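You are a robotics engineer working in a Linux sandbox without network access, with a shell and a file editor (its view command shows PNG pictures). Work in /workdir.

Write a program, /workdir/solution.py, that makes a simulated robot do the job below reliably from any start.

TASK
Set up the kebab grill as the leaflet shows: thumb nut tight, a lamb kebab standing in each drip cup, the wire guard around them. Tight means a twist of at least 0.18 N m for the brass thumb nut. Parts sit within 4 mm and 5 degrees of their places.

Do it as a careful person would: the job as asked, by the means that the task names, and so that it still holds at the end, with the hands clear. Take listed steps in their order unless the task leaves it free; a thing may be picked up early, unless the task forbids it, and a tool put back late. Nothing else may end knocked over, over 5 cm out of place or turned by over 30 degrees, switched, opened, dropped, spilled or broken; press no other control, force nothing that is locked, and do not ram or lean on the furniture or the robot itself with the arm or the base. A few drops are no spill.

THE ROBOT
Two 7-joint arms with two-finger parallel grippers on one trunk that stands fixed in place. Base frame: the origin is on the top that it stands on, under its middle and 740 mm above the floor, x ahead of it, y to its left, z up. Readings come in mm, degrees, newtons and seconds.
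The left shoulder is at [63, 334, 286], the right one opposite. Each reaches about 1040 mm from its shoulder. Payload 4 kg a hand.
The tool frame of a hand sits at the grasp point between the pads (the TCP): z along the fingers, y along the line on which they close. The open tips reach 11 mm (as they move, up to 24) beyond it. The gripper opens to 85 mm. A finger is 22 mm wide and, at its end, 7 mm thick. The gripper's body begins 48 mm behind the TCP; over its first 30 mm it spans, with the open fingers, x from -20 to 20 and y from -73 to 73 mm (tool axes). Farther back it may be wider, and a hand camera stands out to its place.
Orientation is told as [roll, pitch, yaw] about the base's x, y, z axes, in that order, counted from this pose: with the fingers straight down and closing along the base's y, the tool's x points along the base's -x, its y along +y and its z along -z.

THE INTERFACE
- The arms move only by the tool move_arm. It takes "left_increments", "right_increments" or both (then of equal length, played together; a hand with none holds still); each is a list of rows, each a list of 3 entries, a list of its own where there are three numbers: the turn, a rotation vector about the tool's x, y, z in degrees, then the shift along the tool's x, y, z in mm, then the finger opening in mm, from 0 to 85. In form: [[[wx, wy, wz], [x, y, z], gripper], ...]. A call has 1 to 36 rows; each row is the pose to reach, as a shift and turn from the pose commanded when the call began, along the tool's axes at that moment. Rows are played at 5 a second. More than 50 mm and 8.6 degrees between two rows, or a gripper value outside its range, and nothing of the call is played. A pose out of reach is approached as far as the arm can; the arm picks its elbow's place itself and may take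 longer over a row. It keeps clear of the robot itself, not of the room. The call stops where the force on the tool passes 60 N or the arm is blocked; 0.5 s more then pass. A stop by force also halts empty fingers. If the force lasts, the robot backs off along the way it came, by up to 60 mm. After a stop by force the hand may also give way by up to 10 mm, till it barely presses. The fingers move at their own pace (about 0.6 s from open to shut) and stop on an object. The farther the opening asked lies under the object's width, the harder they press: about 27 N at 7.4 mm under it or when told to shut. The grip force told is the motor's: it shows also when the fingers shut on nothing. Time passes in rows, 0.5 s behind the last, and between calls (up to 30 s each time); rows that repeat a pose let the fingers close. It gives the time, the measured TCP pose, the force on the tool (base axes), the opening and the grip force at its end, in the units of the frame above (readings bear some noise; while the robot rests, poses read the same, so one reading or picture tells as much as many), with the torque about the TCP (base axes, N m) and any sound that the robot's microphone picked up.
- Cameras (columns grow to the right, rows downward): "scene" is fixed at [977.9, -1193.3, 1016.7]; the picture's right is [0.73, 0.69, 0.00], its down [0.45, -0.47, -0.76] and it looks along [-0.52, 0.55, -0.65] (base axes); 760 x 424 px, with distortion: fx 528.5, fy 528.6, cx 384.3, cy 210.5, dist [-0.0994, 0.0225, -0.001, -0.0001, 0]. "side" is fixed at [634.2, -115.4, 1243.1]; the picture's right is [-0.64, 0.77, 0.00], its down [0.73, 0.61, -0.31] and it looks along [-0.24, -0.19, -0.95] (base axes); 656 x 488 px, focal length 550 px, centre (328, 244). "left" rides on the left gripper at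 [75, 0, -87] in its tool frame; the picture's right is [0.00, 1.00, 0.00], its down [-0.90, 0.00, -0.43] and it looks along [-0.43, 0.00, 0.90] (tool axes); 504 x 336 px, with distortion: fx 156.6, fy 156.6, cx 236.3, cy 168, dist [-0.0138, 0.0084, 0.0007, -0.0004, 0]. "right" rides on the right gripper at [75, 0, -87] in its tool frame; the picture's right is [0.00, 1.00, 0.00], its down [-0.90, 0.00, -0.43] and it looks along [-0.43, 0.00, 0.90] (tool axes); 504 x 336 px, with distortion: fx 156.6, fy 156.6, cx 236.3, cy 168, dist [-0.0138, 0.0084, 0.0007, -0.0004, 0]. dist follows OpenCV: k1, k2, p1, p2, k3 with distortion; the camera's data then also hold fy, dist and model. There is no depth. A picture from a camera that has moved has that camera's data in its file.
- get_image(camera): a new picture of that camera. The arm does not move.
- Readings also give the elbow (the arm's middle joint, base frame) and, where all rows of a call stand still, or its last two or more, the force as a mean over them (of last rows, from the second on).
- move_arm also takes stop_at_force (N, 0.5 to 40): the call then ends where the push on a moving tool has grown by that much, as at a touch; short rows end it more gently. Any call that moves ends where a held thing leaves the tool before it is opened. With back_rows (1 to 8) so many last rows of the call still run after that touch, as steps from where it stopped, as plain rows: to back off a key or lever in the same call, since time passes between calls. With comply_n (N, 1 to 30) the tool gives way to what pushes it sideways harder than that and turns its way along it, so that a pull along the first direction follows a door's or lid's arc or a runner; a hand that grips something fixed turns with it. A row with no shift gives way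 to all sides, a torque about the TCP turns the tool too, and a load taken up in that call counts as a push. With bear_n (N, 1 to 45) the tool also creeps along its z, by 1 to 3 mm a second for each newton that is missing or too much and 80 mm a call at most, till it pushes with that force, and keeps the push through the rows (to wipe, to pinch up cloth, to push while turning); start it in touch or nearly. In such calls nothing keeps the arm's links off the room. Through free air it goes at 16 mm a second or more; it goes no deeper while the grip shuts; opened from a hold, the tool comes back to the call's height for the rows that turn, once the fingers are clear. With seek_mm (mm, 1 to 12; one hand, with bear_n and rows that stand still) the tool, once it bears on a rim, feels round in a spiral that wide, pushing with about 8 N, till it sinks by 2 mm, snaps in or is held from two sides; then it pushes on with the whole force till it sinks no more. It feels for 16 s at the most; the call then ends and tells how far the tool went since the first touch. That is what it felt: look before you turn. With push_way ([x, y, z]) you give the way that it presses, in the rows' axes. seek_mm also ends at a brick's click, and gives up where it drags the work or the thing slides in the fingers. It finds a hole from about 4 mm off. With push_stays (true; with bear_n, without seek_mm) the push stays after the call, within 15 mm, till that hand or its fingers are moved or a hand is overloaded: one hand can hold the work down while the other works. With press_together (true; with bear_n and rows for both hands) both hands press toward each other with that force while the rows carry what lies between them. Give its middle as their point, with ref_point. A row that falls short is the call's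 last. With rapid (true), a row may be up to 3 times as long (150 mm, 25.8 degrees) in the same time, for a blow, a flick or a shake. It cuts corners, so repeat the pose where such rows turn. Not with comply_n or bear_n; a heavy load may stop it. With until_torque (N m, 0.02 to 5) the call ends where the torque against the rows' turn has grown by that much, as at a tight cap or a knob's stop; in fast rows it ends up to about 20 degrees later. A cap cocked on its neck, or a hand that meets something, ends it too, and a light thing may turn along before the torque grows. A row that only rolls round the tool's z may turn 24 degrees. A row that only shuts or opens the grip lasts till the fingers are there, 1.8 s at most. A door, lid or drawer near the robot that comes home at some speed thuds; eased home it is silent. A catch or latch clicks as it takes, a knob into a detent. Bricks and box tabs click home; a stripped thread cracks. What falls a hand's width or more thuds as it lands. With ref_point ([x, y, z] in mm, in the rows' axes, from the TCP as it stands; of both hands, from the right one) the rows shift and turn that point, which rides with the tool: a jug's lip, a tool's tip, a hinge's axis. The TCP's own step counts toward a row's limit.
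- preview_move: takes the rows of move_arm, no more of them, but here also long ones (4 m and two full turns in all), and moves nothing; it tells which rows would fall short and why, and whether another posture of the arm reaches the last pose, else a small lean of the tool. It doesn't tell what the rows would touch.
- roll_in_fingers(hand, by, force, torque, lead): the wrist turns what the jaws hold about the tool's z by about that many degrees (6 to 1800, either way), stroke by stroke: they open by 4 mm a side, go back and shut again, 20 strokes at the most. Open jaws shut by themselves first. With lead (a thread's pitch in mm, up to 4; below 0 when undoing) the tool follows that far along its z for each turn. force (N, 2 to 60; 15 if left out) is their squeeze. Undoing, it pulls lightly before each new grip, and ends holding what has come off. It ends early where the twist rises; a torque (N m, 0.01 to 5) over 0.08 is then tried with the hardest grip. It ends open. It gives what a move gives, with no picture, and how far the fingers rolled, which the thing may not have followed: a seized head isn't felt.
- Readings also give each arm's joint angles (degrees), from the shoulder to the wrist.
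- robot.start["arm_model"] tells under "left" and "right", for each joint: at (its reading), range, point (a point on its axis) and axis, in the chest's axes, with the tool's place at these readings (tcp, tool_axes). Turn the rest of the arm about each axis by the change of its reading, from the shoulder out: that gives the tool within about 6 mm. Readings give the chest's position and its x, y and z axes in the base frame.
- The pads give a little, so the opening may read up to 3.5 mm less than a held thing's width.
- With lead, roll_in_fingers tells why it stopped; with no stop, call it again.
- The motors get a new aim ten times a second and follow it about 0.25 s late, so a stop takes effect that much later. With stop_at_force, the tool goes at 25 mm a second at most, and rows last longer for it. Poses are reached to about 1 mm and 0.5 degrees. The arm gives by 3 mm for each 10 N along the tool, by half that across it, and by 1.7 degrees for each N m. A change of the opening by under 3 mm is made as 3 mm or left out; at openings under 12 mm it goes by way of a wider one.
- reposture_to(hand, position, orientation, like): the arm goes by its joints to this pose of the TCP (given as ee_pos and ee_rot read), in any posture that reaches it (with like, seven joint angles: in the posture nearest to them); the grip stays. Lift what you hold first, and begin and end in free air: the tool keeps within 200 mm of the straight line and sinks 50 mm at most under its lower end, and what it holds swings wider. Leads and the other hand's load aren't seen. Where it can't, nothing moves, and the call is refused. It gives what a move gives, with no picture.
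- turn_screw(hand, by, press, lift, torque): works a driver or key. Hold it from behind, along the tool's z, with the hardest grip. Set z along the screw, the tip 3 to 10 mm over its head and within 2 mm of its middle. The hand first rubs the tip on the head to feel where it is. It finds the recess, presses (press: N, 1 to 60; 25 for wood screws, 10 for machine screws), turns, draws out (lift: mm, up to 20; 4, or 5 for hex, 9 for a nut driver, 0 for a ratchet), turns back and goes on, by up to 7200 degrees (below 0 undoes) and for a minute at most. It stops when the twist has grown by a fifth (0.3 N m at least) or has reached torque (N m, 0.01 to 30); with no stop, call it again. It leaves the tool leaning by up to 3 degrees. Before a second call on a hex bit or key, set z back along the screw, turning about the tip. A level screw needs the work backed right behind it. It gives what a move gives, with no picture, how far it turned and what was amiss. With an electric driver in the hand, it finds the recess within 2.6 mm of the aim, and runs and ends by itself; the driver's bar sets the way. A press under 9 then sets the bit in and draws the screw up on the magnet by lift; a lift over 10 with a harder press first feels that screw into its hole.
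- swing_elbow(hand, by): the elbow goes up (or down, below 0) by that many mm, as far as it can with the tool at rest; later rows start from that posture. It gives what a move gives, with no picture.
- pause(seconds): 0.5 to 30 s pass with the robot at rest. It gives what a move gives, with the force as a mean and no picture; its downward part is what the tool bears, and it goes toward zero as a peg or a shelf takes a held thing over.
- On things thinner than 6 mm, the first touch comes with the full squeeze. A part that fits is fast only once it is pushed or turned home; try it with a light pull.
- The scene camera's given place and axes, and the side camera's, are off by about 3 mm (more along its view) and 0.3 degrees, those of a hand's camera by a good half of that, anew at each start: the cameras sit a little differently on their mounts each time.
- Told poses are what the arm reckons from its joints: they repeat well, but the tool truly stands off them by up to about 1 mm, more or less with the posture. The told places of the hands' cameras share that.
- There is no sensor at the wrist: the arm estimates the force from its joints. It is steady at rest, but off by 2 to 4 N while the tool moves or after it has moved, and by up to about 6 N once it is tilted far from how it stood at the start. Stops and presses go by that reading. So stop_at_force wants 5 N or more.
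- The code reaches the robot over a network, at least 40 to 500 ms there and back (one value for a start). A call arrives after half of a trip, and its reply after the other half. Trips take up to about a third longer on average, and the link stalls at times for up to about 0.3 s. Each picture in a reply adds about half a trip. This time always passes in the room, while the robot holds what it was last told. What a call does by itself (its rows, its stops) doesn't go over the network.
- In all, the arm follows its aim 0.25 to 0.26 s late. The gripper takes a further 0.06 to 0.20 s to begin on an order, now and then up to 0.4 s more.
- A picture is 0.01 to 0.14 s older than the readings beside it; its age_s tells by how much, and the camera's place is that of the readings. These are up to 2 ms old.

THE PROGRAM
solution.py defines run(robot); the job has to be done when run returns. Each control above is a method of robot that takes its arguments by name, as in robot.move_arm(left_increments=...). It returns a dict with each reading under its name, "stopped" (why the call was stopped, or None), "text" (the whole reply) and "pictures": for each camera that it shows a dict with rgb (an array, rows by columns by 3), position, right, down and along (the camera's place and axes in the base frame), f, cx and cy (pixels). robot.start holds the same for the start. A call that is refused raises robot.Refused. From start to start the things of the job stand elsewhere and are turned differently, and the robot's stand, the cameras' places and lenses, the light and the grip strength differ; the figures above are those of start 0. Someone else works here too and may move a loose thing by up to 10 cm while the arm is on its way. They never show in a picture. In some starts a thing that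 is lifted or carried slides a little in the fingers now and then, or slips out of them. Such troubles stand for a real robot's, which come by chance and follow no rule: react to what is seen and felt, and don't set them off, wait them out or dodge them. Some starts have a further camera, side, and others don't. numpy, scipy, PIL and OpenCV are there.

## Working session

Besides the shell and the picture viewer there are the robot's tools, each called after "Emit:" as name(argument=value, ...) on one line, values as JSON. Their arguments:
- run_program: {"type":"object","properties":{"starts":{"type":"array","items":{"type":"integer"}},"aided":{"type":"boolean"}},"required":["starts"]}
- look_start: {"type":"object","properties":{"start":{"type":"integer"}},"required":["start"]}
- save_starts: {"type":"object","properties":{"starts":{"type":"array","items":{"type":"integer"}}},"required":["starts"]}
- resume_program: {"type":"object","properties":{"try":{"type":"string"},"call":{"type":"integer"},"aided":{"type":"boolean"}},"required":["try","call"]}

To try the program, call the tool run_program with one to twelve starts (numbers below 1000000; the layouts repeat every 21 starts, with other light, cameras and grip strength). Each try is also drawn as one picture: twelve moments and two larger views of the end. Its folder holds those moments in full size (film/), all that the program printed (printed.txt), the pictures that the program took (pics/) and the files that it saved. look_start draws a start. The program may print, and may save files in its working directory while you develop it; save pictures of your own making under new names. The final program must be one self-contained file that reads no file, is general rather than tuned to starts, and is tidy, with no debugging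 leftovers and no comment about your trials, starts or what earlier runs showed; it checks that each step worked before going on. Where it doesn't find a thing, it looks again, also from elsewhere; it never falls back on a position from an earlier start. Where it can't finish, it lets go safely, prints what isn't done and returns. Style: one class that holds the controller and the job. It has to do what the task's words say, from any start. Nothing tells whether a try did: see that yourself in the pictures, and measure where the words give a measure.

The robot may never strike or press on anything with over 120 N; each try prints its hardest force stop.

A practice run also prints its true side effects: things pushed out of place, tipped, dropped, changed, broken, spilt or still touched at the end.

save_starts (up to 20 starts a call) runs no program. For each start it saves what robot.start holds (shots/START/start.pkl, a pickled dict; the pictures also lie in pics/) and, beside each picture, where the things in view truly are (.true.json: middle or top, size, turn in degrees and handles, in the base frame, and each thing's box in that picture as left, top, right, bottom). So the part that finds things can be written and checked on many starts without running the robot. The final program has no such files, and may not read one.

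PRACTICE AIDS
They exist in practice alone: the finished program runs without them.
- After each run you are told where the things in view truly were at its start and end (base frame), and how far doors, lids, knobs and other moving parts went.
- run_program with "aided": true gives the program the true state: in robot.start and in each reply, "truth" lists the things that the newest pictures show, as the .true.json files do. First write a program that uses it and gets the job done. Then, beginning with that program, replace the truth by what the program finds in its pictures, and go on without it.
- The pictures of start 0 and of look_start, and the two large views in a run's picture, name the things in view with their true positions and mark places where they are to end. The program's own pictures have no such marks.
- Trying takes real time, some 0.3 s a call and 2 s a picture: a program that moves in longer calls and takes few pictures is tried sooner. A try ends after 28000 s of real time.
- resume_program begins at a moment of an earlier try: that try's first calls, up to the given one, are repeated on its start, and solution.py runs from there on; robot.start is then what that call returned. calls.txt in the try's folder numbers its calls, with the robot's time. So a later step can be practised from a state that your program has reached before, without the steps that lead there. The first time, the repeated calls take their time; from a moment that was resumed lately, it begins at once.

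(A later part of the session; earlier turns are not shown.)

Emit:
run_program(starts=[107,110,48,36,51,120], aided=true)

```text
start 107: the program ran to its end; ended at 270 s after 204 calls; force stops 0; side effects: kebab4 broken; picture: runs/045_start107/film.png
truly, at the start (base frame, mm): orange grill base middle [243.0, -292.0, 102.0], turned 89.0 degrees; ceramic ring middle [145.0, -490.0, 14.0], turned 110.0 degrees; glass tube middle [245.0, -841.0, 23.0], turned 180.0 degrees; tube cap middle [223.0, -524.0, 17.0], turned -95.0 degrees; drip cup middle [404.0, -757.0, 21.0], turned 179.0 degrees; lamb kebab middle [383.0, -129.0, 100.0], turned 90.0 degrees; drip cup middle [417.0, -627.0, 27.0], turned -69.0 degrees; lamb kebab middle [323.0, -132.0, 100.0], turned 140.0 degrees; drip cup middle [375.0, -553.0, 27.0], turned 90.0 degrees; lamb kebab middle [263.0, -129.0, 100.0], turned -170.0 degrees; drip cup middle [450.0, -313.0, 17.0], turned -48.0 degrees; lamb kebab middle [207.0, -133.0, 100.0], turned -120.0 degrees; drip cup middle [321.0, -639.0, 27.0], turned 62.0 degrees; lamb kebab middle [357.0, -81.0, 100.0], turned -70.0 degrees; drip cup middle [156.0, -613.0, 22.0], turned -175.0 degrees; lamb kebab middle [297.0, -77.0, 100.0], turned -20.0 degrees
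truly, at the end (base frame, mm): orange grill base middle [243.0, -292.0, 102.0], turned 89.0 degrees; ceramic ring middle [145.0, -490.0, 14.0], turned 110.0 degrees; glass tube middle [245.0, -841.0, 23.0], turned 180.0 degrees; tube cap middle [223.0, -524.0, 17.0], turned -95.0 degrees; drip cup middle [404.0, -757.0, 21.0], turned 179.0 degrees; lamb kebab middle [383.0, -128.0, 100.0], turned 92.0 degrees; drip cup middle [417.0, -627.0, 27.0], turned -69.0 degrees; lamb kebab middle [323.0, -135.0, 100.0], turned 143.0 degrees; drip cup middle [375.0, -553.0, 27.0], turned 90.0 degrees; lamb kebab middle [263.0, -134.0, 100.0], turned -171.0 degrees; drip cup middle [450.0, -313.0, 17.0], turned -48.0 degrees; lamb kebab middle [209.0, -132.0, 100.0], turned -122.0 degrees; drip cup middle [321.0, -639.0, 27.0], turned 62.0 degrees; lamb kebab middle [360.0, -83.0, 100.0], turned -70.0 degrees; drip cup middle [156.0, -613.0, 22.0], turned -175.0 degrees; lamb kebab middle [300.0, -76.0, 100.0], turned -21.0 degrees
[ 380. -128.] r ((10.5,), 3, 19.0) 20>16/13.2(1.4) 19>15/13.2(1.4) 20>17/13.2(1.4) 19>17/13.2(1.4) 19>17/13.2(1.4) 19>17/13.2(1.5) 19>15/13.2(1.3) 20>16/13.2(1.3) 19>15/13.2(1.3)
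[ 321. -136.] r ((9.8,), 3, 19.0) 19>21/13.2(1.3) 19>21/13.2(1.7) 19>21/13.2(2.1) 19>21/13.2(1.6) 19>20/13.2(1.6) 19>18/13.2(1.6) 19>21/13.2(1.6) 19>20/13.2(1.5) 19>21/13.2(1.3)
[ 261. -128.] r ((9.0,), 3, 19.0) 19>22/13.2(1.5) 19>25/12.8(1.4) 19>22/12.8(1.5) 19>24/12.8(1.6) 19>24/12.8(1.4) 19>22/13.2(1.4) 19>25/12.8(1.4) 19>25/12.8(1.5) 19>25/13.2(1.3)
[ 210. -136.] r ((9.8,), 1, 19.0) 19>21/13.2(1.1) 19>21/13.2(1.0) 20>21/13.2(1.1) 19>21/13.2(1.0) 19>20/13.2(1.2) 19>21/13.2(1.7) 19>21/13.2(1.0) 19>18/13.2(0.9) 19>21/13.2(1.3)
[360. -86.] r ((12.2,), 3, 19.0) 19>0/21.6(2.0) 19>0/12.4(1.4) 19>0/12.4(1.4) 19>0/12.4(1.4) 19>0/12.4(1.4) 19>0/12.4(1.4) 19>0/12.4(1.6) 19>0/12.4(1.4) 20>0/12.4(1.8)
[301. -77.] r ((9.8,), 3, 16.0) 16>22/13.2(1.3) 16>19/13.2(1.6) 16>17/13.2(1.9) 16>17/13.2(1.6) 16>17/13.2(1.6) 16>18/13.2(2.0) 16>21/13.2(1.3) 16>17/13.2(1.5) 16>18/13.2(1.6)
[241. -74.] r ((7.0,), 3, 19.0) 19>25/12.0(2.2) 19>28/12.0(1.3) 19>28/12.0(1.6) 19>28/12.0(1.5) 19>28/12.0(1.5) 19>28/12.0(1.5) 19>25/12.0(1.7) 19>24/11.5(1.6) 19>26/11.5(1.6)

start 110: the program ran to its end; ended at 258 s after 190 calls; force stops 0; side effects: none; picture: runs/045_start110/film.png
truly, at the start (base frame, mm): orange grill base middle [245.0, 0.0, 102.0], turned 90.0 degrees; ceramic ring middle [215.0, -179.0, 19.0], turned 90.0 degrees; glass tube middle [274.0, -487.0, 65.0], turned -142.0 degrees; tube cap middle [152.0, -268.0, 9.0], turned 178.0 degrees; drip cup middle [401.0, -390.0, 27.0], turned -177.0 degrees; lamb kebab middle [383.0, 171.0, 100.0], turned 90.0 degrees; drip cup middle [372.0, -493.0, 17.0], turned 128.0 degrees; lamb kebab middle [323.0, 168.0, 100.0], turned 140.0 degrees; drip cup middle [375.0, -253.0, 27.0], turned 90.0 degrees; lamb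 kebab middle [263.0, 171.0, 100.0], turned -170.0 degrees; drip cup middle [436.0, -151.0, 21.0], turned -103.0 degrees; lamb kebab middle [207.0, 167.0, 100.0], turned -120.0 degrees; drip cup middle [279.0, -397.0, 27.0], turned 94.0 degrees; lamb kebab middle [357.0, 219.0, 100.0], turned -70.0 degrees; drip cup middle [176.0, -341.0, 27.0], turned -175.0 degrees; lamb kebab middle [297.0, 223.0, 100.0], turned -20.0 degrees
truly, at the end (base frame, mm): orange grill base middle [245.0, 0.0, 102.0], turned 90.0 degrees; ceramic ring middle [215.0, -179.0, 19.0], turned 90.0 degrees; glass tube middle [274.0, -487.0, 65.0], turned -142.0 degrees; tube cap middle [152.0, -268.0, 9.0], turned 178.0 degrees; drip cup middle [401.0, -390.0, 27.0], turned -177.0 degrees; lamb kebab middle [382.0, 172.0, 100.0], turned 90.0 degrees; drip cup middle [372.0, -493.0, 17.0], turned 128.0 degrees; lamb kebab middle [322.0, 167.0, 100.0], turned 142.0 degrees; drip cup middle [375.0, -253.0, 27.0], turned 90.0 degrees; lamb kebab middle [262.0, 172.0, 100.0], turned -170.0 degrees; drip cup middle [436.0, -151.0, 21.0], turned -103.0 degrees; lamb kebab middle [208.0, 167.0, 100.0], turned -121.0 degrees; drip cup middle [279.0, -397.0, 27.0], turned 94.0 degrees; lamb kebab middle [359.0, 218.0, 100.0], turned -72.0 degrees; drip cup middle [176.0, -341.0, 27.0], turned -175.0 degrees; lamb kebab middle [298.0, 223.0, 100.0], turned -20.0 degrees
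[379. 172.] l ((10.5,), 3, 19.0) 19>13/13.2(1.5) 18>12/13.2(1.3) 18>12/13.2(1.3) 18>12/13.2(1.3) 18>13/13.2(1.3) 18>13/13.2(1.3) 18>12/13.2(1.3) 19>12/13.2(1.4) 19>12/13.2(1.4)
[320. 166.] l ((9.8,), 3, 19.0) 18>14/13.2(1.9) 20>15/13.2(1.4) 20>15/13.2(1.4) 20>15/13.2(1.4) 20>15/13.2(1.4) 20>14/13.2(1.4) 20>15/13.2(1.4) 20>15/13.2(1.4) 20>15/13.2(1.3)
[259. 171.] l ((9.0,), 3, 19.0) 20>20/13.2(1.9) 19>21/13.2(1.9) 19>21/13.2(2.1) 19>21/13.2(1.9) 19>21/13.2(2.1) 19>21/13.2(1.6) 19>21/13.2(1.9) 19>21/13.2(2.1) 19>21/13.2(1.5)
[208. 165.] l ((9.8,), 1, 19.0) 19>13/13.2(1.0) 19>14/13.2(1.7) 20>15/13.2(1.0) 20>15/13.2(1.1) 20>15/13.2(1.0) 20>14/13.2(1.0) 20>14/13.2(1.0) 20>15/13.2(1.0) 20>15/13.2(1.0)
[360. 217.] l ((12.2,), 3, 19.0) 20>6/13.5(1.8) 19>5/13.9(1.3) 20>4/12.9(2.5) 19>2/13.2(1.4) 19>2/12.9(1.4) 18>1/12.9(1.3) 19>3/12.9(1.5) 18>0/12.9(1.3) 19>2/12.9(1.3)
[301. 224.] l ((9.8,), 3, 16.0) 16>15/13.2(1.3) 16>15/13.2(1.3) 16>17/13.2(1.8) 16>15/13.2(1.3) 16>14/13.2(1.8) 16>14/13.2(2.0) 16>17/13.2(1.8) 16>15/13.2(1.4) 16>15/13.2(1.9)
[238. 226.] l ((7.0,), 3, 19.0) 18>26/13.2(1.9) 19>26/12.9(1.9) 19>25/12.9(1.3) 19>26/12.9(1.9) 19>26/12.9(1.5) 19>26/12.9(1.5) 19>26/12.9(1.8) 19>25/12.9(1.5) 19>26/12.9(1.8)

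start 48: the program ran to its end; ended at 283 s after 196 calls; force stops 0; side effects: none; picture: runs/045_start48/film.png
truly, at the start (base frame, mm): orange grill base middle [244.0, -301.0, 102.0], turned 90.0 degrees; ceramic ring middle [215.0, -479.0, 19.0], turned 90.0 degrees; glass tube middle [66.0, -629.0, 22.0], turned -86.0 degrees; tube cap middle [145.0, -540.0, 7.0], turned -118.0 degrees; drip cup middle [300.0, -699.0, 27.0], turned 134.0 degrees; lamb kebab middle [383.0, -129.0, 100.0], turned 90.0 degrees; drip cup middle [216.0, -780.0, 17.0], turned 109.0 degrees; lamb kebab middle [323.0, -132.0, 100.0], turned 140.0 degrees; drip cup middle [375.0, -553.0, 27.0], turned 90.0 degrees; lamb kebab middle [263.0, -129.0, 100.0], turned -170.0 degrees; drip cup middle [437.0, -491.0, 18.0], turned 178.0 degrees; lamb kebab middle [207.0, -133.0, 100.0], turned -120.0 degrees; drip cup middle [315.0, -781.0, 17.0], turned 132.0 degrees; lamb kebab middle [357.0, -81.0, 100.0], turned -70.0 degrees; drip cup middle [295.0, -627.0, 27.0], turned 90.0 degrees; lamb kebab middle [297.0, -77.0, 100.0], turned -20.0 degrees
truly, at the end (base frame, mm): orange grill base middle [244.0, -301.0, 102.0], turned 90.0 degrees; ceramic ring middle [215.0, -479.0, 19.0], turned 90.0 degrees; glass tube middle [66.0, -629.0, 22.0], turned -86.0 degrees; tube cap middle [145.0, -540.0, 7.0], turned -118.0 degrees; drip cup middle [300.0, -699.0, 27.0], turned 134.0 degrees; lamb kebab middle [382.0, -128.0, 100.0], turned 91.0 degrees; drip cup middle [216.0, -780.0, 17.0], turned 109.0 degrees; lamb kebab middle [323.0, -134.0, 100.0], turned 141.0 degrees; drip cup middle [375.0, -553.0, 27.0], turned 90.0 degrees; lamb kebab middle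 [263.0, -130.0, 100.0], turned -171.0 degrees; drip cup middle [437.0, -491.0, 18.0], turned 178.0 degrees; lamb kebab middle [208.0, -132.0, 100.0], turned -120.0 degrees; drip cup middle [315.0, -781.0, 17.0], turned 132.0 degrees; lamb kebab middle [359.0, -82.0, 100.0], turned -70.0 degrees; drip cup middle [295.0, -627.0, 27.0], turned 90.0 degrees; lamb kebab middle [299.0, -77.0, 100.0], turned -19.0 degrees
[ 380. -128.] r ((10.5,), 3, 19.0) 18>12/13.2(1.4) 19>12/13.2(1.3) 19>12/13.2(1.4) 19>12/13.2(1.4) 19>12/13.2(1.3) 19>11/13.2(1.4) 19>12/13.2(1.3) 19>12/13.2(1.4) 19>12/13.2(1.4)
[ 322. -133.] r ((9.8,), 3, 19.0) 19>14/13.2(1.9) 20>17/13.2(2.1) 19>16/13.2(1.4) 20>16/13.2(1.9) 19>15/13.2(1.5) 20>17/13.2(1.9) 19>16/13.2(1.4) 20>16/13.2(1.9) 19>15/13.2(1.4)
[ 261. -127.] r ((9.0,), 3, 19.0) 20>22/13.2(1.4) 19>22/13.2(1.4) 19>22/13.2(1.4) 19>21/13.2(1.5) 19>21/13.2(1.4) 19>22/13.2(1.4) 19>21/13.2(1.6) 19>21/13.2(1.4) 19>21/13.2(1.5)
[ 210. -135.] r ((9.8,), 1, 19.0) 19>19/13.7(1.1) 20>20/13.2(1.0) 19>20/13.2(1.5) 19>20/13.2(1.5) 19>20/13.2(1.5) 19>17/13.2(1.7) 20>20/13.2(1.6) 19>16/13.2(1.7) 20>20/13.2(1.7)
[360. -84.] r ((12.2,), 3, 19.0) 19>3/13.2(2.2) 19>4/13.2(1.4) 19>4/13.2(1.4) 19>2/13.2(1.4) 19>3/13.2(1.4) 19>4/13.2(1.3) 19>4/13.2(1.4) 19>4/13.2(1.4) 19>1/13.2(1.4)
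[301. -75.] r ((9.8,), 3, 16.0) 16>18/13.2(1.4) 16>20/13.2(1.9) 16>17/13.2(1.9) 16>16/13.2(1.9) 16>20/13.2(1.9) 16>17/13.2(1.9) 16>21/13.2(1.9) 16>17/13.2(1.8) 16>20/13.2(1.9)
[240. -73.] r ((7.0,), 3, 19.0) 19>32/13.2(1.6) 19>26/12.7(2.1) 19>26/12.7(2.1) 19>26/12.7(1.8) 19>26/12.7(2.1) 19>26/12.7(1.9) 19>25/12.7(1.9) 19>26/12.7(1.9) 19>26/12.7(2.1)

start 36: the program ran to its end; ended at 284 s after 211 calls; force stops 0; side effects: none; picture: runs/045_start36/film.png
truly, at the start (base frame, mm): orange grill base middle [345.0, -300.0, 102.0], turned 90.0 degrees; ceramic ring middle [242.0, -487.0, 9.0], turned -2.0 degrees; glass tube middle [294.0, -673.0, 75.0], turned -25.0 degrees; tube cap middle [315.0, -553.0, 17.0], turned 90.0 degrees; drip cup middle [534.0, -685.0, 22.0], turned -137.0 degrees; lamb kebab middle [483.0, -129.0, 100.0], turned 90.0 degrees; drip cup middle [296.0, -781.0, 17.0], turned -27.0 degrees; lamb kebab middle [423.0, -132.0, 100.0], turned 140.0 degrees; drip cup middle [475.0, -553.0, 27.0], turned 90.0 degrees; lamb kebab middle [363.0, -129.0, 100.0], turned -170.0 degrees; drip cup middle [544.0, -498.0, 17.0], turned -19.0 degrees; lamb kebab middle [307.0, -133.0, 100.0], turned -120.0 degrees; drip cup middle [410.0, -635.0, 27.0], turned -150.0 degrees; lamb kebab middle [457.0, -81.0, 100.0], turned -70.0 degrees; drip cup middle [406.0, -793.0, 17.0], turned 145.0 degrees; lamb kebab middle [397.0, -77.0, 100.0], turned -20.0 degrees
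truly, at the end (base frame, mm): orange grill base middle [345.0, -300.0, 102.0], turned 90.0 degrees; ceramic ring middle [242.0, -487.0, 9.0], turned -2.0 degrees; glass tube middle [294.0, -673.0, 75.0], turned -25.0 degrees; tube cap middle [315.0, -553.0, 17.0], turned 90.0 degrees; drip cup middle [534.0, -685.0, 22.0], turned -137.0 degrees; lamb kebab middle [482.0, -128.0, 100.0], turned 90.0 degrees; drip cup middle [296.0, -781.0, 17.0], turned -27.0 degrees; lamb kebab middle [422.0, -133.0, 100.0], turned 140.0 degrees; drip cup middle [475.0, -553.0, 27.0], turned 90.0 degrees; lamb kebab middle [362.0, -128.0, 100.0], turned -169.0 degrees; drip cup middle [544.0, -498.0, 17.0], turned -19.0 degrees; lamb kebab middle [308.0, -131.0, 100.0], turned -122.0 degrees; drip cup middle [410.0, -635.0, 27.0], turned -150.0 degrees; lamb kebab middle [459.0, -84.0, 100.0], turned -70.0 degrees; drip cup middle [406.0, -793.0, 17.0], turned 145.0 degrees; lamb kebab middle [399.0, -78.0, 100.0], turned -19.0 degrees
[ 480. -128.] r ((10.5,), 3, 19.0) 19>10/13.3(1.4) 19>9/13.3(1.4) 19>8/13.3(1.4) 19>8/13.3(1.4) 19>9/13.3(1.4) 19>8/13.3(1.4) 19>8/13.3(1.4) 19>9/13.3(1.4) 19>8/13.3(1.4)
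[ 420. -135.] r ((9.8,), 3, 19.0) 19>13/13.3(1.4) 19>14/13.3(1.4) 19>14/13.3(1.4) 19>14/13.3(1.4) 19>14/13.3(1.4) 19>14/13.3(1.4) 18>15/13.3(1.4) 18>15/13.3(1.4) 19>14/13.3(1.4)
[ 360. -129.] r ((9.0,), 3, 19.0) 18>15/13.3(1.9) 20>15/13.3(1.6) 19>15/13.3(1.6) 19>15/13.3(1.4) 19>16/13.3(1.4) 19>15/13.3(1.6) 19>16/13.3(1.4) 19>16/13.3(1.4) 19>16/13.3(1.4)
[ 309. -136.] r ((9.8,), 1, 19.0) 19>13/13.6(1.2) 19>14/13.3(1.2) 19>14/13.3(1.0) 18>15/13.3(1.0) 19>14/13.3(1.0) 19>14/13.3(1.0) 19>14/13.3(1.4) 18>15/13.3(1.0) 18>14/13.3(1.0)
[460. -87.] r ((12.2,), 3, 19.0) 20>2/12.9(2.2) 20>0/12.9(1.4) 19>0/12.9(1.4) 19>3/12.9(1.6) 19>1/12.9(1.4) 19>0/12.9(1.4) 19>2/12.9(1.4) 19>1/12.9(1.4) 19>0/12.9(1.4)
[400. -76.] r ((9.8,), 3, 16.0) 16>14/13.3(1.4) 16>14/13.3(1.4) 16>14/13.3(1.4) 16>14/13.3(1.4) 16>14/13.3(1.6) 16>14/13.3(1.4) 16>15/13.3(1.4) 16>14/13.3(1.4) 16>14/13.3(1.4)
[338. -73.] r ((7.0,), 3, 19.0) 19>24/13.3(1.4) 19>25/13.3(1.4) 19>25/13.3(1.4) 19>25/13.3(1.4) 19>26/13.3(1.6) 19>26/13.3(1.6) 19>26/13.3(1.4) 19>25/13.3(1.6) 19>26/13.3(1.6)

start 51: the program ran to its end; ended at 275 s after 203 calls; force stops 0; side effects: none; picture: runs/045_start51/film.png
truly, at the start (base frame, mm): orange grill base middle [244.0, -309.0, 102.0], turned 88.0 degrees; ceramic ring middle [215.0, -479.0, 19.0], turned 90.0 degrees; glass tube middle [230.0, -661.0, 75.0], turned 178.0 degrees; tube cap middle [172.0, -555.0, 17.0], turned -111.0 degrees; drip cup middle [153.0, -741.0, 18.0], turned -149.0 degrees; lamb kebab middle [383.0, -129.0, 100.0], turned 90.0 degrees; drip cup middle [375.0, -627.0, 27.0], turned 90.0 degrees; lamb kebab middle [323.0, -132.0, 100.0], turned 140.0 degrees; drip cup middle [375.0, -553.0, 27.0], turned 90.0 degrees;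 lamb kebab middle [263.0, -129.0, 100.0], turned -170.0 degrees; drip cup middle [455.0, -422.0, 17.0], turned -71.0 degrees; lamb kebab middle [207.0, -133.0, 100.0], turned -120.0 degrees; drip cup middle [286.0, -769.0, 17.0], turned 53.0 degrees; lamb kebab middle [357.0, -81.0, 100.0], turned -70.0 degrees; drip cup middle [381.0, -755.0, 22.0], turned 180.0 degrees; lamb kebab middle [297.0, -77.0, 100.0], turned -20.0 degrees
truly, at the end (base frame, mm): orange grill base middle [244.0, -309.0, 102.0], turned 88.0 degrees; ceramic ring middle [215.0, -479.0, 19.0], turned 90.0 degrees; glass tube middle [230.0, -661.0, 75.0], turned 178.0 degrees; tube cap middle [172.0, -555.0, 17.0], turned -111.0 degrees; drip cup middle [153.0, -741.0, 18.0], turned -149.0 degrees; lamb kebab middle [382.0, -128.0, 100.0], turned 90.0 degrees; drip cup middle [375.0, -627.0, 27.0], turned 90.0 degrees; lamb kebab middle [323.0, -133.0, 100.0], turned 142.0 degrees; drip cup middle [375.0, -553.0, 27.0], turned 90.0 degrees; lamb kebab middle [262.0, -128.0, 100.0], turned -169.0 degrees; drip cup middle [455.0, -422.0, 17.0], turned -71.0 degrees; lamb kebab middle [208.0, -132.0, 100.0], turned -121.0 degrees; drip cup middle [286.0, -769.0, 17.0], turned 53.0 degrees; lamb kebab middle [359.0, -83.0, 100.0], turned -71.0 degrees; drip cup middle [381.0, -755.0, 22.0], turned 180.0 degrees; lamb kebab middle [299.0, -77.0, 100.0], turned -21.0 degrees
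[ 381. -127.] r ((10.5,), 3, 19.0) 19>10/13.2(1.4) 19>13/13.2(1.3) 18>10/13.2(1.4) 19>12/13.2(1.4) 19>12/13.2(1.3) 18>10/13.2(1.4) 19>12/13.2(1.3) 19>12/13.2(1.4) 19>12/13.2(1.3)
[ 321. -133.] r ((9.8,), 3, 19.0) 19>14/13.2(1.4) 20>15/13.2(1.4) 20>16/13.2(1.4) 20>15/13.2(1.4) 20>16/13.2(1.6) 20>16/13.2(1.4) 20>15/13.2(1.5) 20>16/13.2(1.4) 20>16/13.2(1.3)
[ 260. -127.] r ((9.0,), 3, 19.0) 20>17/13.2(1.8) 19>16/13.2(1.9) 19>16/13.2(2.0) 19>16/13.2(1.9) 19>16/13.2(1.9) 19>16/13.2(1.5) 19>16/13.2(1.6) 19>16/13.2(1.6) 19>16/13.2(1.3)
[ 209. -135.] r ((9.8,), 1, 19.0) 19>14/13.2(1.0) 19>14/13.2(1.2) 19>15/13.2(1.0) 18>15/13.2(1.1) 18>15/13.2(1.0) 18>15/13.2(1.0) 18>15/13.2(1.0) 20>15/13.2(1.2) 18>15/13.2(1.0)
[359. -84.] r ((12.2,), 3, 19.0) 20>5/13.2(2.0) 19>5/13.2(1.7) 19>5/13.2(1.4) 19>5/13.2(1.3) 19>4/13.2(1.4) 19>4/13.2(1.4) 19>4/13.2(1.4) 19>4/13.2(1.4) 19>4/13.2(1.5)
[301. -75.] r ((9.8,), 3, 16.0) 16>14/13.2(1.4) 16>15/13.2(1.5) 16>14/13.2(1.4) 16>14/13.2(1.4) 16>14/13.2(1.3) 16>14/13.2(1.4) 16>16/13.2(1.3) 16>14/13.2(1.4) 16>14/13.2(1.4)
[240. -74.] r ((7.0,), 3, 19.0) 18>24/13.2(1.5) 19>25/12.9(1.4) 19>26/12.9(1.5) 19>25/12.9(1.4) 19>26/12.9(1.4) 19>26/12.9(1.5) 19>26/12.9(1.4) 18>26/12.9(1.6) 18>26/12.9(1.4)

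start 120: the program ran to its end; ended at 295 s after 193 calls; force stops 0; side effects: kebab4 broken; picture: runs/045_start120/film.png
truly, at the start (base frame, mm): orange grill base middle [345.0, -300.0, 102.0], turned 90.0 degrees; ceramic ring middle [242.0, -487.0, 9.0], turned -2.0 degrees; glass tube middle [294.0, -673.0, 75.0], turned -25.0 degrees; tube cap middle [315.0, -553.0, 17.0], turned 90.0 degrees; drip cup middle [534.0, -685.0, 22.0], turned -137.0 degrees; lamb kebab middle [483.0, -129.0, 100.0], turned 90.0 degrees; drip cup middle [296.0, -781.0, 17.0], turned -27.0 degrees; lamb kebab middle [423.0, -132.0, 100.0], turned 140.0 degrees; drip cup middle [475.0, -553.0, 27.0], turned 90.0 degrees; lamb kebab middle [363.0, -129.0, 100.0], turned -170.0 degrees; drip cup middle [544.0, -498.0, 17.0], turned -19.0 degrees; lamb kebab middle [307.0, -133.0, 100.0], turned -120.0 degrees; drip cup middle [410.0, -635.0, 27.0], turned -150.0 degrees; lamb kebab middle [457.0, -81.0, 100.0], turned -70.0 degrees; drip cup middle [406.0, -793.0, 17.0], turned 145.0 degrees; lamb kebab middle [397.0, -77.0, 100.0], turned -20.0 degrees
truly, at the end (base frame, mm): orange grill base middle [345.0, -300.0, 102.0], turned 90.0 degrees; ceramic ring middle [242.0, -487.0, 9.0], turned -2.0 degrees; glass tube middle [294.0, -673.0, 75.0], turned -25.0 degrees; tube cap middle [315.0, -553.0, 17.0], turned 90.0 degrees; drip cup middle [534.0, -685.0, 22.0], turned -137.0 degrees; lamb kebab middle [482.0, -128.0, 100.0], turned 90.0 degrees; drip cup middle [296.0, -781.0, 17.0], turned -27.0 degrees; lamb kebab middle [423.0, -131.0, 100.0], turned 139.0 degrees; drip cup middle [475.0, -553.0, 27.0], turned 90.0 degrees; lamb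 kebab middle [363.0, -129.0, 100.0], turned -170.0 degrees; drip cup middle [544.0, -498.0, 17.0], turned -19.0 degrees; lamb kebab middle [309.0, -131.0, 100.0], turned -122.0 degrees; drip cup middle [410.0, -635.0, 27.0], turned -150.0 degrees; lamb kebab middle [460.0, -82.0, 100.0], turned -70.0 degrees; drip cup middle [406.0, -793.0, 17.0], turned 145.0 degrees; lamb kebab middle [399.0, -75.0, 100.0], turned -20.0 degrees
[ 478. -126.] r ((10.5,), 3, 19.0) 18>11/13.1(1.6) 19>11/13.1(1.5) 19>11/13.1(1.6) 19>11/13.1(1.6) 19>11/13.1(1.5) 19>12/13.1(1.6) 19>12/13.1(1.6) 19>11/13.1(1.5) 19>11/13.1(1.5)
[ 418. -131.] r ((9.8,), 3, 19.0) 19>14/13.1(1.6) 19>13/13.1(1.6) 18>14/13.1(1.5) 18>14/13.1(1.6) 18>14/13.1(1.6) 18>14/13.1(1.5) 18>14/13.1(1.5) 18>14/13.1(1.6) 18>14/13.1(1.5)
[ 357. -128.] r ((9.0,), 3, 19.0) 20>19/13.1(2.1) 19>20/13.1(2.0) 19>17/13.1(1.7) 19>20/13.1(2.0) 19>17/13.1(1.7) 19>21/13.1(2.3) 19>20/13.1(1.7) 19>16/13.1(1.5) 19>19/13.1(2.1)
[ 306. -137.] r ((9.8,), 1, 19.0) 19>13/13.6(1.6) 19>16/13.1(1.8) 20>15/13.1(1.1) 19>14/13.1(1.3) 19>14/13.1(1.2) 19>14/13.1(1.2) 19>13/13.1(1.1) 19>14/13.1(1.2) 19>13/13.1(1.3)
[458. -83.] r ((12.2,), 3, 19.0) 19>0/12.5(2.2) 19>0/12.8(1.5) 19>0/12.8(1.6) 19>0/12.8(1.6) 19>2/12.5(1.6) 19>0/12.8(1.5) 18>0/12.8(1.5) 19>0/12.8(1.5) 19>0/12.8(1.5)
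[400. -77.] r ((9.8,), 3, 16.0) 16>14/13.6(1.7) 16>13/13.6(2.1) 16>14/13.6(1.5) 16>14/13.1(1.5) 16>13/13.1(1.5) 16>14/13.1(1.5) 16>14/13.6(1.5) 16>14/13.6(1.5) 16>13/13.1(1.5)
[341. -76.] r ((7.0,), 3, 19.0) 20>24/12.8(1.7) 19>24/12.8(2.0) 19>25/12.8(2.1) 19>24/12.8(1.8) 19>24/12.8(2.0) 19>24/12.8(1.5) 19>24/12.8(2.2) 19>23/12.8(1.5) 19>24/12.8(1.6)
```

```bash
cd /workdir; for d in runs/045_*; do echo $d; cat $d/printed.txt; done
```

```text
runs/045_start107
[ 380. -128.] r ((10.5,), 3, 19.0) 20>16/13.2(1.4) 19>15/13.2(1.4) 20>17/13.2(1.4) 19>17/13.2(1.4) 19>17/13.2(1.4) 19>17/13.2(1.5) 19>15/13.2(1.3) 20>16/13.2(1.3) 19>15/13.2(1.3)
[ 321. -136.] r ((9.8,), 3, 19.0) 19>21/13.2(1.3) 19>21/13.2(1.7) 19>21/13.2(2.1) 19>21/13.2(1.6) 19>20/13.2(1.6) 19>18/13.2(1.6) 19>21/13.2(1.6) 19>20/13.2(1.5) 19>21/13.2(1.3)
[ 261. -128.] r ((9.0,), 3, 19.0) 19>22/13.2(1.5) 19>25/12.8(1.4) 19>22/12.8(1.5) 19>24/12.8(1.6) 19>24/12.8(1.4) 19>22/13.2(1.4) 19>25/12.8(1.4) 19>25/12.8(1.5) 19>25/13.2(1.3)
[ 210. -136.] r ((9.8,), 1, 19.0) 19>21/13.2(1.1) 19>21/13.2(1.0) 20>21/13.2(1.1) 19>21/13.2(1.0) 19>20/13.2(1.2) 19>21/13.2(1.7) 19>21/13.2(1.0) 19>18/13.2(0.9) 19>21/13.2(1.3)
[360. -86.] r ((12.2,), 3, 19.0) 19>0/21.6(2.0) 19>0/12.4(1.4) 19>0/12.4(1.4) 19>0/12.4(1.4) 19>0/12.4(1.4) 19>0/12.4(1.4) 19>0/12.4(1.6) 19>0/12.4(1.4) 20>0/12.4(1.8)
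[301. -77.] r ((9.8,), 3, 16.0) 16>22/13.2(1.3) 16>19/13.2(1.6) 16>17/13.2(1.9) 16>17/13.2(1.6) 16>17/13.2(1.6) 16>18/13.2(2.0) 16>21/13.2(1.3) 16>17/13.2(1.5) 16>18/13.2(1.6)
[241. -74.] r ((7.0,), 3, 19.0) 19>25/12.0(2.2) 19>28/12.0(1.3) 19>28/12.0(1.6) 19>28/12.0(1.5) 19>28/12.0(1.5) 19>28/12.0(1.5) 19>25/12.0(1.7) 19>24/11.5(1.6) 19>26/11.5(1.6)
runs/045_start110
[379. 172.] l ((10.5,), 3, 19.0) 19>13/13.2(1.5) 18>12/13.2(1.3) 18>12/13.2(1.3) 18>12/13.2(1.3) 18>13/13.2(1.3) 18>13/13.2(1.3) 18>12/13.2(1.3) 19>12/13.2(1.4) 19>12/13.2(1.4)
[320. 166.] l ((9.8,), 3, 19.0) 18>14/13.2(1.9) 20>15/13.2(1.4) 20>15/13.2(1.4) 20>15/13.2(1.4) 20>15/13.2(1.4) 20>14/13.2(1.4) 20>15/13.2(1.4) 20>15/13.2(1.4) 20>15/13.2(1.3)
[259. 171.] l ((9.0,), 3, 19.0) 20>20/13.2(1.9) 19>21/13.2(1.9) 19>21/13.2(2.1) 19>21/13.2(1.9) 19>21/13.2(2.1) 19>21/13.2(1.6) 19>21/13.2(1.9) 19>21/13.2(2.1) 19>21/13.2(1.5)
[208. 165.] l ((9.8,), 1, 19.0) 19>13/13.2(1.0) 19>14/13.2(1.7) 20>15/13.2(1.0) 20>15/13.2(1.1) 20>15/13.2(1.0) 20>14/13.2(1.0) 20>14/13.2(1.0) 20>15/13.2(1.0) 20>15/13.2(1.0)
[360. 217.] l ((12.2,), 3, 19.0) 20>6/13.5(1.8) 19>5/13.9(1.3) 20>4/12.9(2.5) 19>2/13.2(1.4) 19>2/12.9(1.4) 18>1/12.9(1.3) 19>3/12.9(1.5) 18>0/12.9(1.3) 19>2/12.9(1.3)
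[301. 224.] l ((9.8,), 3, 16.0) 16>15/13.2(1.3) 16>15/13.2(1.3) 16>17/13.2(1.8) 16>15/13.2(1.3) 16>14/13.2(1.8) 16>14/13.2(2.0) 16>17/13.2(1.8) 16>15/13.2(1.4) 16>15/13.2(1.9)
[238. 226.] l ((7.0,), 3, 19.0) 18>26/13.2(1.9) 19>26/12.9(1.9) 19>25/12.9(1.3) 19>26/12.9(1.9) 19>26/12.9(1.5) 19>26/12.9(1.5) 19>26/12.9(1.8) 19>25/12.9(1.5) 19>26/12.9(1.8)
runs/045_start120
[ 478. -126.] r ((10.5,), 3, 19.0) 18>11/13.1(1.6) 19>11/13.1(1.5) 19>11/13.1(1.6) 19>11/13.1(1.6) 19>11/13.1(1.5) 19>12/13.1(1.6) 19>12/13.1(1.6) 19>11/13.1(1.5) 19>11/13.1(1.5)
[ 418. -131.] r ((9.8,), 3, 19.0) 19>14/13.1(1.6) 19>13/13.1(1.6) 18>14/13.1(1.5) 18>14/13.1(1.6) 18>14/13.1(1.6) 18>14/13.1(1.5) 18>14/13.1(1.5) 18>14/13.1(1.6) 18>14/13.1(1.5)
[ 357. -128.] r ((9.0,), 3, 19.0) 20>19/13.1(2.1) 19>20/13.1(2.0) 19>17/13.1(1.7) 19>20/13.1(2.0) 19>17/13.1(1.7) 19>21/13.1(2.3) 19>20/13.1(1.7) 19>16/13.1(1.5) 19>19/13.1(2.1)
[ 306. -137.] r ((9.8,), 1, 19.0) 19>13/13.6(1.6) 19>16/13.1(1.8) 20>15/13.1(1.1) 19>14/13.1(1.3) 19>14/13.1(1.2) 19>14/13.1(1.2) 19>13/13.1(1.1) 19>14/13.1(1.2) 19>13/13.1(1.3)
[458. -83.] r ((12.2,), 3, 19.0) 19>0/12.5(2.2) 19>0/12.8(1.5) 19>0/12.8(1.6) 19>0/12.8(1.6) 19>2/12.5(1.6) 19>0/12.8(1.5) 18>0/12.8(1.5) 19>0/12.8(1.5) 19>0/12.8(1.5)
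[400. -77.] r ((9.8,), 3, 16.0) 16>14/13.6(1.7) 16>13/13.6(2.1) 16>14/13.6(1.5) 16>14/13.1(1.5) 16>13/13.1(1.5) 16>14/13.1(1.5) 16>14/13.6(1.5) 16>14/13.6(1.5) 16>13/13.1(1.5)
[341. -76.] r ((7.0,), 3, 19.0) 20>24/12.8(1.7) 19>24/12.8(2.0) 19>25/12.8(2.1) 19>24/12.8(1.8) 19>24/12.8(2.0) 19>24/12.8(1.5) 19>24/12.8(2.2) 19>23/12.8(1.5) 19>24/12.8(1.6)
runs/045_start36
[ 480. -128.] r ((10.5,), 3, 19.0) 19>10/13.3(1.4) 19>9/13.3(1.4) 19>8/13.3(1.4) 19>8/13.3(1.4) 19>9/13.3(1.4) 19>8/13.3(1.4) 19>8/13.3(1.4) 19>9/13.3(1.4) 19>8/13.3(1.4)
[ 420. -135.] r ((9.8,), 3, 19.0) 19>13/13.3(1.4) 19>14/13.3(1.4) 19>14/13.3(1.4) 19>14/13.3(1.4) 19>14/13.3(1.4) 19>14/13.3(1.4) 18>15/13.3(1.4) 18>15/13.3(1.4) 19>14/13.3(1.4)
[ 360. -129.] r ((9.0,), 3, 19.0) 18>15/13.3(1.9) 20>15/13.3(1.6) 19>15/13.3(1.6) 19>15/13.3(1.4) 19>16/13.3(1.4) 19>15/13.3(1.6) 19>16/13.3(1.4) 19>16/13.3(1.4) 19>16/13.3(1.4)
[ 309. -136.] r ((9.8,), 1, 19.0) 19>13/13.6(1.2) 19>14/13.3(1.2) 19>14/13.3(1.0) 18>15/13.3(1.0) 19>14/13.3(1.0) 19>14/13.3(1.0) 19>14/13.3(1.4) 18>15/13.3(1.0) 18>14/13.3(1.0)
[460. -87.] r ((12.2,), 3, 19.0) 20>2/12.9(2.2) 20>0/12.9(1.4) 19>0/12.9(1.4) 19>3/12.9(1.6) 19>1/12.9(1.4) 19>0/12.9(1.4) 19>2/12.9(1.4) 19>1/12.9(1.4) 19>0/12.9(1.4)
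[400. -76.] r ((9.8,), 3, 16.0) 16>14/13.3(1.4) 16>14/13.3(1.4) 16>14/13.3(1.4) 16>14/13.3(1.4) 16>14/13.3(1.6) 16>14/13.3(1.4) 16>15/13.3(1.4) 16>14/13.3(1.4) 16>14/13.3(1.4)
[338. -73.] r ((7.0,), 3, 19.0) 19>24/13.3(1.4) 19>25/13.3(1.4) 19>25/13.3(1.4) 19>25/13.3(1.4) 19>26/13.3(1.6) 19>26/13.3(1.6) 19>26/13.3(1.4) 19>25/13.3(1.6) 19>26/13.3(1.6)
runs/045_start48
[ 380. -128.] r ((10.5,), 3, 19.0) 18>12/13.2(1.4) 19>12/13.2(1.3) 19>12/13.2(1.4) 19>12/13.2(1.4) 19>12/13.2(1.3) 19>11/13.2(1.4) 19>12/13.2(1.3) 19>12/13.2(1.4) 19>12/13.2(1.4)
[ 322. -133.] r ((9.8,), 3, 19.0) 19>14/13.2(1.9) 20>17/13.2(2.1) 19>16/13.2(1.4) 20>16/13.2(1.9) 19>15/13.2(1.5) 20>17/13.2(1.9) 19>16/13.2(1.4) 20>16/13.2(1.9) 19>15/13.2(1.4)
[ 261. -127.] r ((9.0,), 3, 19.0) 20>22/13.2(1.4) 19>22/13.2(1.4) 19>22/13.2(1.4) 19>21/13.2(1.5) 19>21/13.2(1.4) 19>22/13.2(1.4) 19>21/13.2(1.6) 19>21/13.2(1.4) 19>21/13.2(1.5)
[ 210. -135.] r ((9.8,), 1, 19.0) 19>19/13.7(1.1) 20>20/13.2(1.0) 19>20/13.2(1.5) 19>20/13.2(1.5) 19>20/13.2(1.5) 19>17/13.2(1.7) 20>20/13.2(1.6) 19>16/13.2(1.7) 20>20/13.2(1.7)
[360. -84.] r ((12.2,), 3, 19.0) 19>3/13.2(2.2) 19>4/13.2(1.4) 19>4/13.2(1.4) 19>2/13.2(1.4) 19>3/13.2(1.4) 19>4/13.2(1.3) 19>4/13.2(1.4) 19>4/13.2(1.4) 19>1/13.2(1.4)
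[301. -75.] r ((9.8,), 3, 16.0) 16>18/13.2(1.4) 16>20/13.2(1.9) 16>17/13.2(1.9) 16>16/13.2(1.9) 16>20/13.2(1.9) 16>17/13.2(1.9) 16>21/13.2(1.9) 16>17/13.2(1.8) 16>20/13.2(1.9)
[240. -73.] r ((7.0,), 3, 19.0) 19>32/13.2(1.6) 19>26/12.7(2.1) 19>26/12.7(2.1) 19>26/12.7(1.8) 19>26/12.7(2.1) 19>26/12.7(1.9) 19>25/12.7(1.9) 19>26/12.7(1.9) 19>26/12.7(2.1)
runs/045_start51
[ 381. -127.] r ((10.5,), 3, 19.0) 19>10/13.2(1.4) 19>13/13.2(1.3) 18>10/13.2(1.4) 19>12/13.2(1.4) 19>12/13.2(1.3) 18>10/13.2(1.4) 19>12/13.2(1.3) 19>12/13.2(1.4) 19>12/13.2(1.3)
[ 321. -133.] r ((9.8,), 3, 19.0) 19>14/13.2(1.4) 20>15/13.2(1.4) 20>16/13.2(1.4) 20>15/13.2(1.4) 20>16/13.2(1.6) 20>16/13.2(1.4) 20>15/13.2(1.5) 20>16/13.2(1.4) 20>16/13.2(1.3)
[ 260. -127.] r ((9.0,), 3, 19.0) 20>17/13.2(1.8) 19>16/13.2(1.9) 19>16/13.2(2.0) 19>16/13.2(1.9) 19>16/13.2(1.9) 19>16/13.2(1.5) 19>16/13.2(1.6) 19>16/13.2(1.6) 19>16/13.2(1.3)
[ 209. -135.] r ((9.8,), 1, 19.0) 19>14/13.2(1.0) 19>14/13.2(1.2) 19>15/13.2(1.0) 18>15/13.2(1.1) 18>15/13.2(1.0) 18>15/13.2(1.0) 18>15/13.2(1.0) 20>15/13.2(1.2) 18>15/13.2(1.0)
[359. -84.] r ((12.2,), 3, 19.0) 20>5/13.2(2.0) 19>5/13.2(1.7) 19>5/13.2(1.4) 19>5/13.2(1.3) 19>4/13.2(1.4) 19>4/13.2(1.4) 19>4/13.2(1.4) 19>4/13.2(1.4) 19>4/13.2(1.5)
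[301. -75.] r ((9.8,), 3, 16.0) 16>14/13.2(1.4) 16>15/13.2(1.5) 16>14/13.2(1.4) 16>14/13.2(1.4) 16>14/13.2(1.3) 16>14/13.2(1.4) 16>16/13.2(1.3) 16>14/13.2(1.4) 16>14/13.2(1.4)
[240. -74.] r ((7.0,), 3, 19.0) 18>24/13.2(1.5) 19>25/12.9(1.4) 19>26/12.9(1.5) 19>25/12.9(1.4) 19>26/12.9(1.4) 19>26/12.9(1.5) 19>26/12.9(1.4) 18>26/12.9(1.6) 18>26/12.9(1.4)
```

```bash
cd /workdir; ls; ls dev/src; grep -n "def squeeze" -A48 dev/src/7_job.py; grep -n "GRIPS" -A8 dev/src/0_head.py | head -60; grep -n "strength" dev/src/*.py
```

```text
dev
log.txt
pics
runs
shots
solution.py
start0
tmp
0_head.py
1_motion.py
2_plan.py
3_vision.py
4_find.py
5_parts.py
5_zfallen.py
6_scene.py
7_job.py
9:    def squeeze(self, hand, part, grip):
10-        """Shut the fingers on a part, in steps of (opening, force that is enough). A kebab must not be crushed:
11-        its handle is gripped once nothing wider is in the way, and never with a strong gripper's full force."""
12-        if grip.shut is None:
13-            steps = [(opening, 6.) for opening in np.arange(30., 16., -3.1)]
14-        elif part.kind == 'kebab':
15-            steps = [(19., 6.), (grip.shut + 3.2, 15.), (grip.shut, 15.)]
16-            steps += [(grip.shut - 3.2, 15.)] * (self.strength < 36)
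17-        else:
18-            steps = [(grip.shut, 0.)]
19-        for opening, enough in steps:
20-            self.fingers(hand, opening)
21-            self.strength = max(self.strength, self.now[hand + '_grasp_force'])
22-            if self.now[hand + '_grasp_force'] > enough:
23-                break
24-        return self.holds(hand, grip)
25-
26-    def check_hold(self, hand):
27-        if not self.holds(hand, self.load[hand].grip):
28-            raise RuntimeError(f'the {self.load[hand].kind} slipped out')
29-
30-    def take(self, plan):
31-        """Look closely, grip and lift. Returns the plan that was followed, or None if a new one is needed."""
32-        part, hand, kind = plan.part, plan.hand, plan.part.kind
33-        planned = part.pose = plan.pick @ np.linalg.inv(plan.grip.local)
34-        large = kind == 'guard' or kind in ('tube', 'kebab') and part.pose[2, 2] < .7
35-        views = self.look(self.top(part), 220. if large else 170., (hand,),
36-                          heading=self.bearing(plan.pick[:3, 0]), slant=20. * (kind == 'kebab'))
37-        if views:
38-            self.examine(part, views)
39-        if np.abs(self.apply(part.pose - planned, self.part_points(kind))).max() > 4:
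40-            plan = self.plan(part, plan.grips, [plan.goal], (hand,))
41-            if plan is None:
42-                return None
43-            planned = part.pose = plan.pick @ np.linalg.inv(plan.grip.local)
44-        self.misses.append(plan.pick)
45-        self.opening[hand] = self.gap[hand] = plan.grip.gap
46-        if not self.travel(hand, self.shifted(plan.pick, 65 * UP)):
47-            raise RuntimeError(f'there is no clear way to the {kind}')
48-        self.examine(part, views + [self.snap(hand)])
49-        pick = part.pose @ np.linalg.inv(planned) @ plan.pick
50-        away = UP - pick[2, 1] * pick[:3, 1]
51-        near = self.shifted(pick, 28 * away)
52-        self.move(hand, near, 12., stop_at_force=9)
53-        self.settle(hand, near)
54-        self.move(hand, self.shifted(self.aim[hand], -28 * away), 4., stop_at_force=8)
55-        if np.linalg.norm(self.pose(hand)[:3, 3] - pick[:3, 3]) < 4:
56-            if self.squeeze(hand, part, plan.grip):
57-                self.misses.pop()
75:GRIPS = {
76-    'ring': Item(low=2.5, length=8., gap=68., width=50., shut=43., tilts=(40, 44, -54, -58)),
77-    'tube': Item(low=98., length=30., gap=68., width=46., shut=38., tilts=(0, 15, -15, 30, -30)),
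78-    'cap': Item(low=3.5, length=14., gap=68., width=50., shut=0., tilts=(0, 15, -15, 30, -30)),
79-    'nut': Item(low=4.5, length=12., gap=50., width=29., shut=0., tilts=(0, 15, -15, 30, -30)),
80-    'cup': Item(low=22., length=12., gap=32., width=13., shut=0., tilts=(22, 15, 30, 38, 46, 54, -30, -38)),
81-    'kebab': Item(low=148., length=32., gap=34., width=12.5, shut=9., tilts=(15, 0, 25)),
82-    'guard': Item(low=120., length=28., gap=30., width=4.5, shut=0., tilts=(0, 18, -18, 33, -33)),
83-}
dev/src/0_head.py:113:        self.gap, self.opening, self.strength = dict.fromkeys(HANDS, 85.), dict.fromkeys(HANDS, 85.), 0.
dev/src/7_job.py:16:            steps += [(grip.shut - 3.2, 15.)] * (self.strength < 36)
dev/src/7_job.py:21:            self.strength = max(self.strength, self.now[hand + '_grasp_force'])
```

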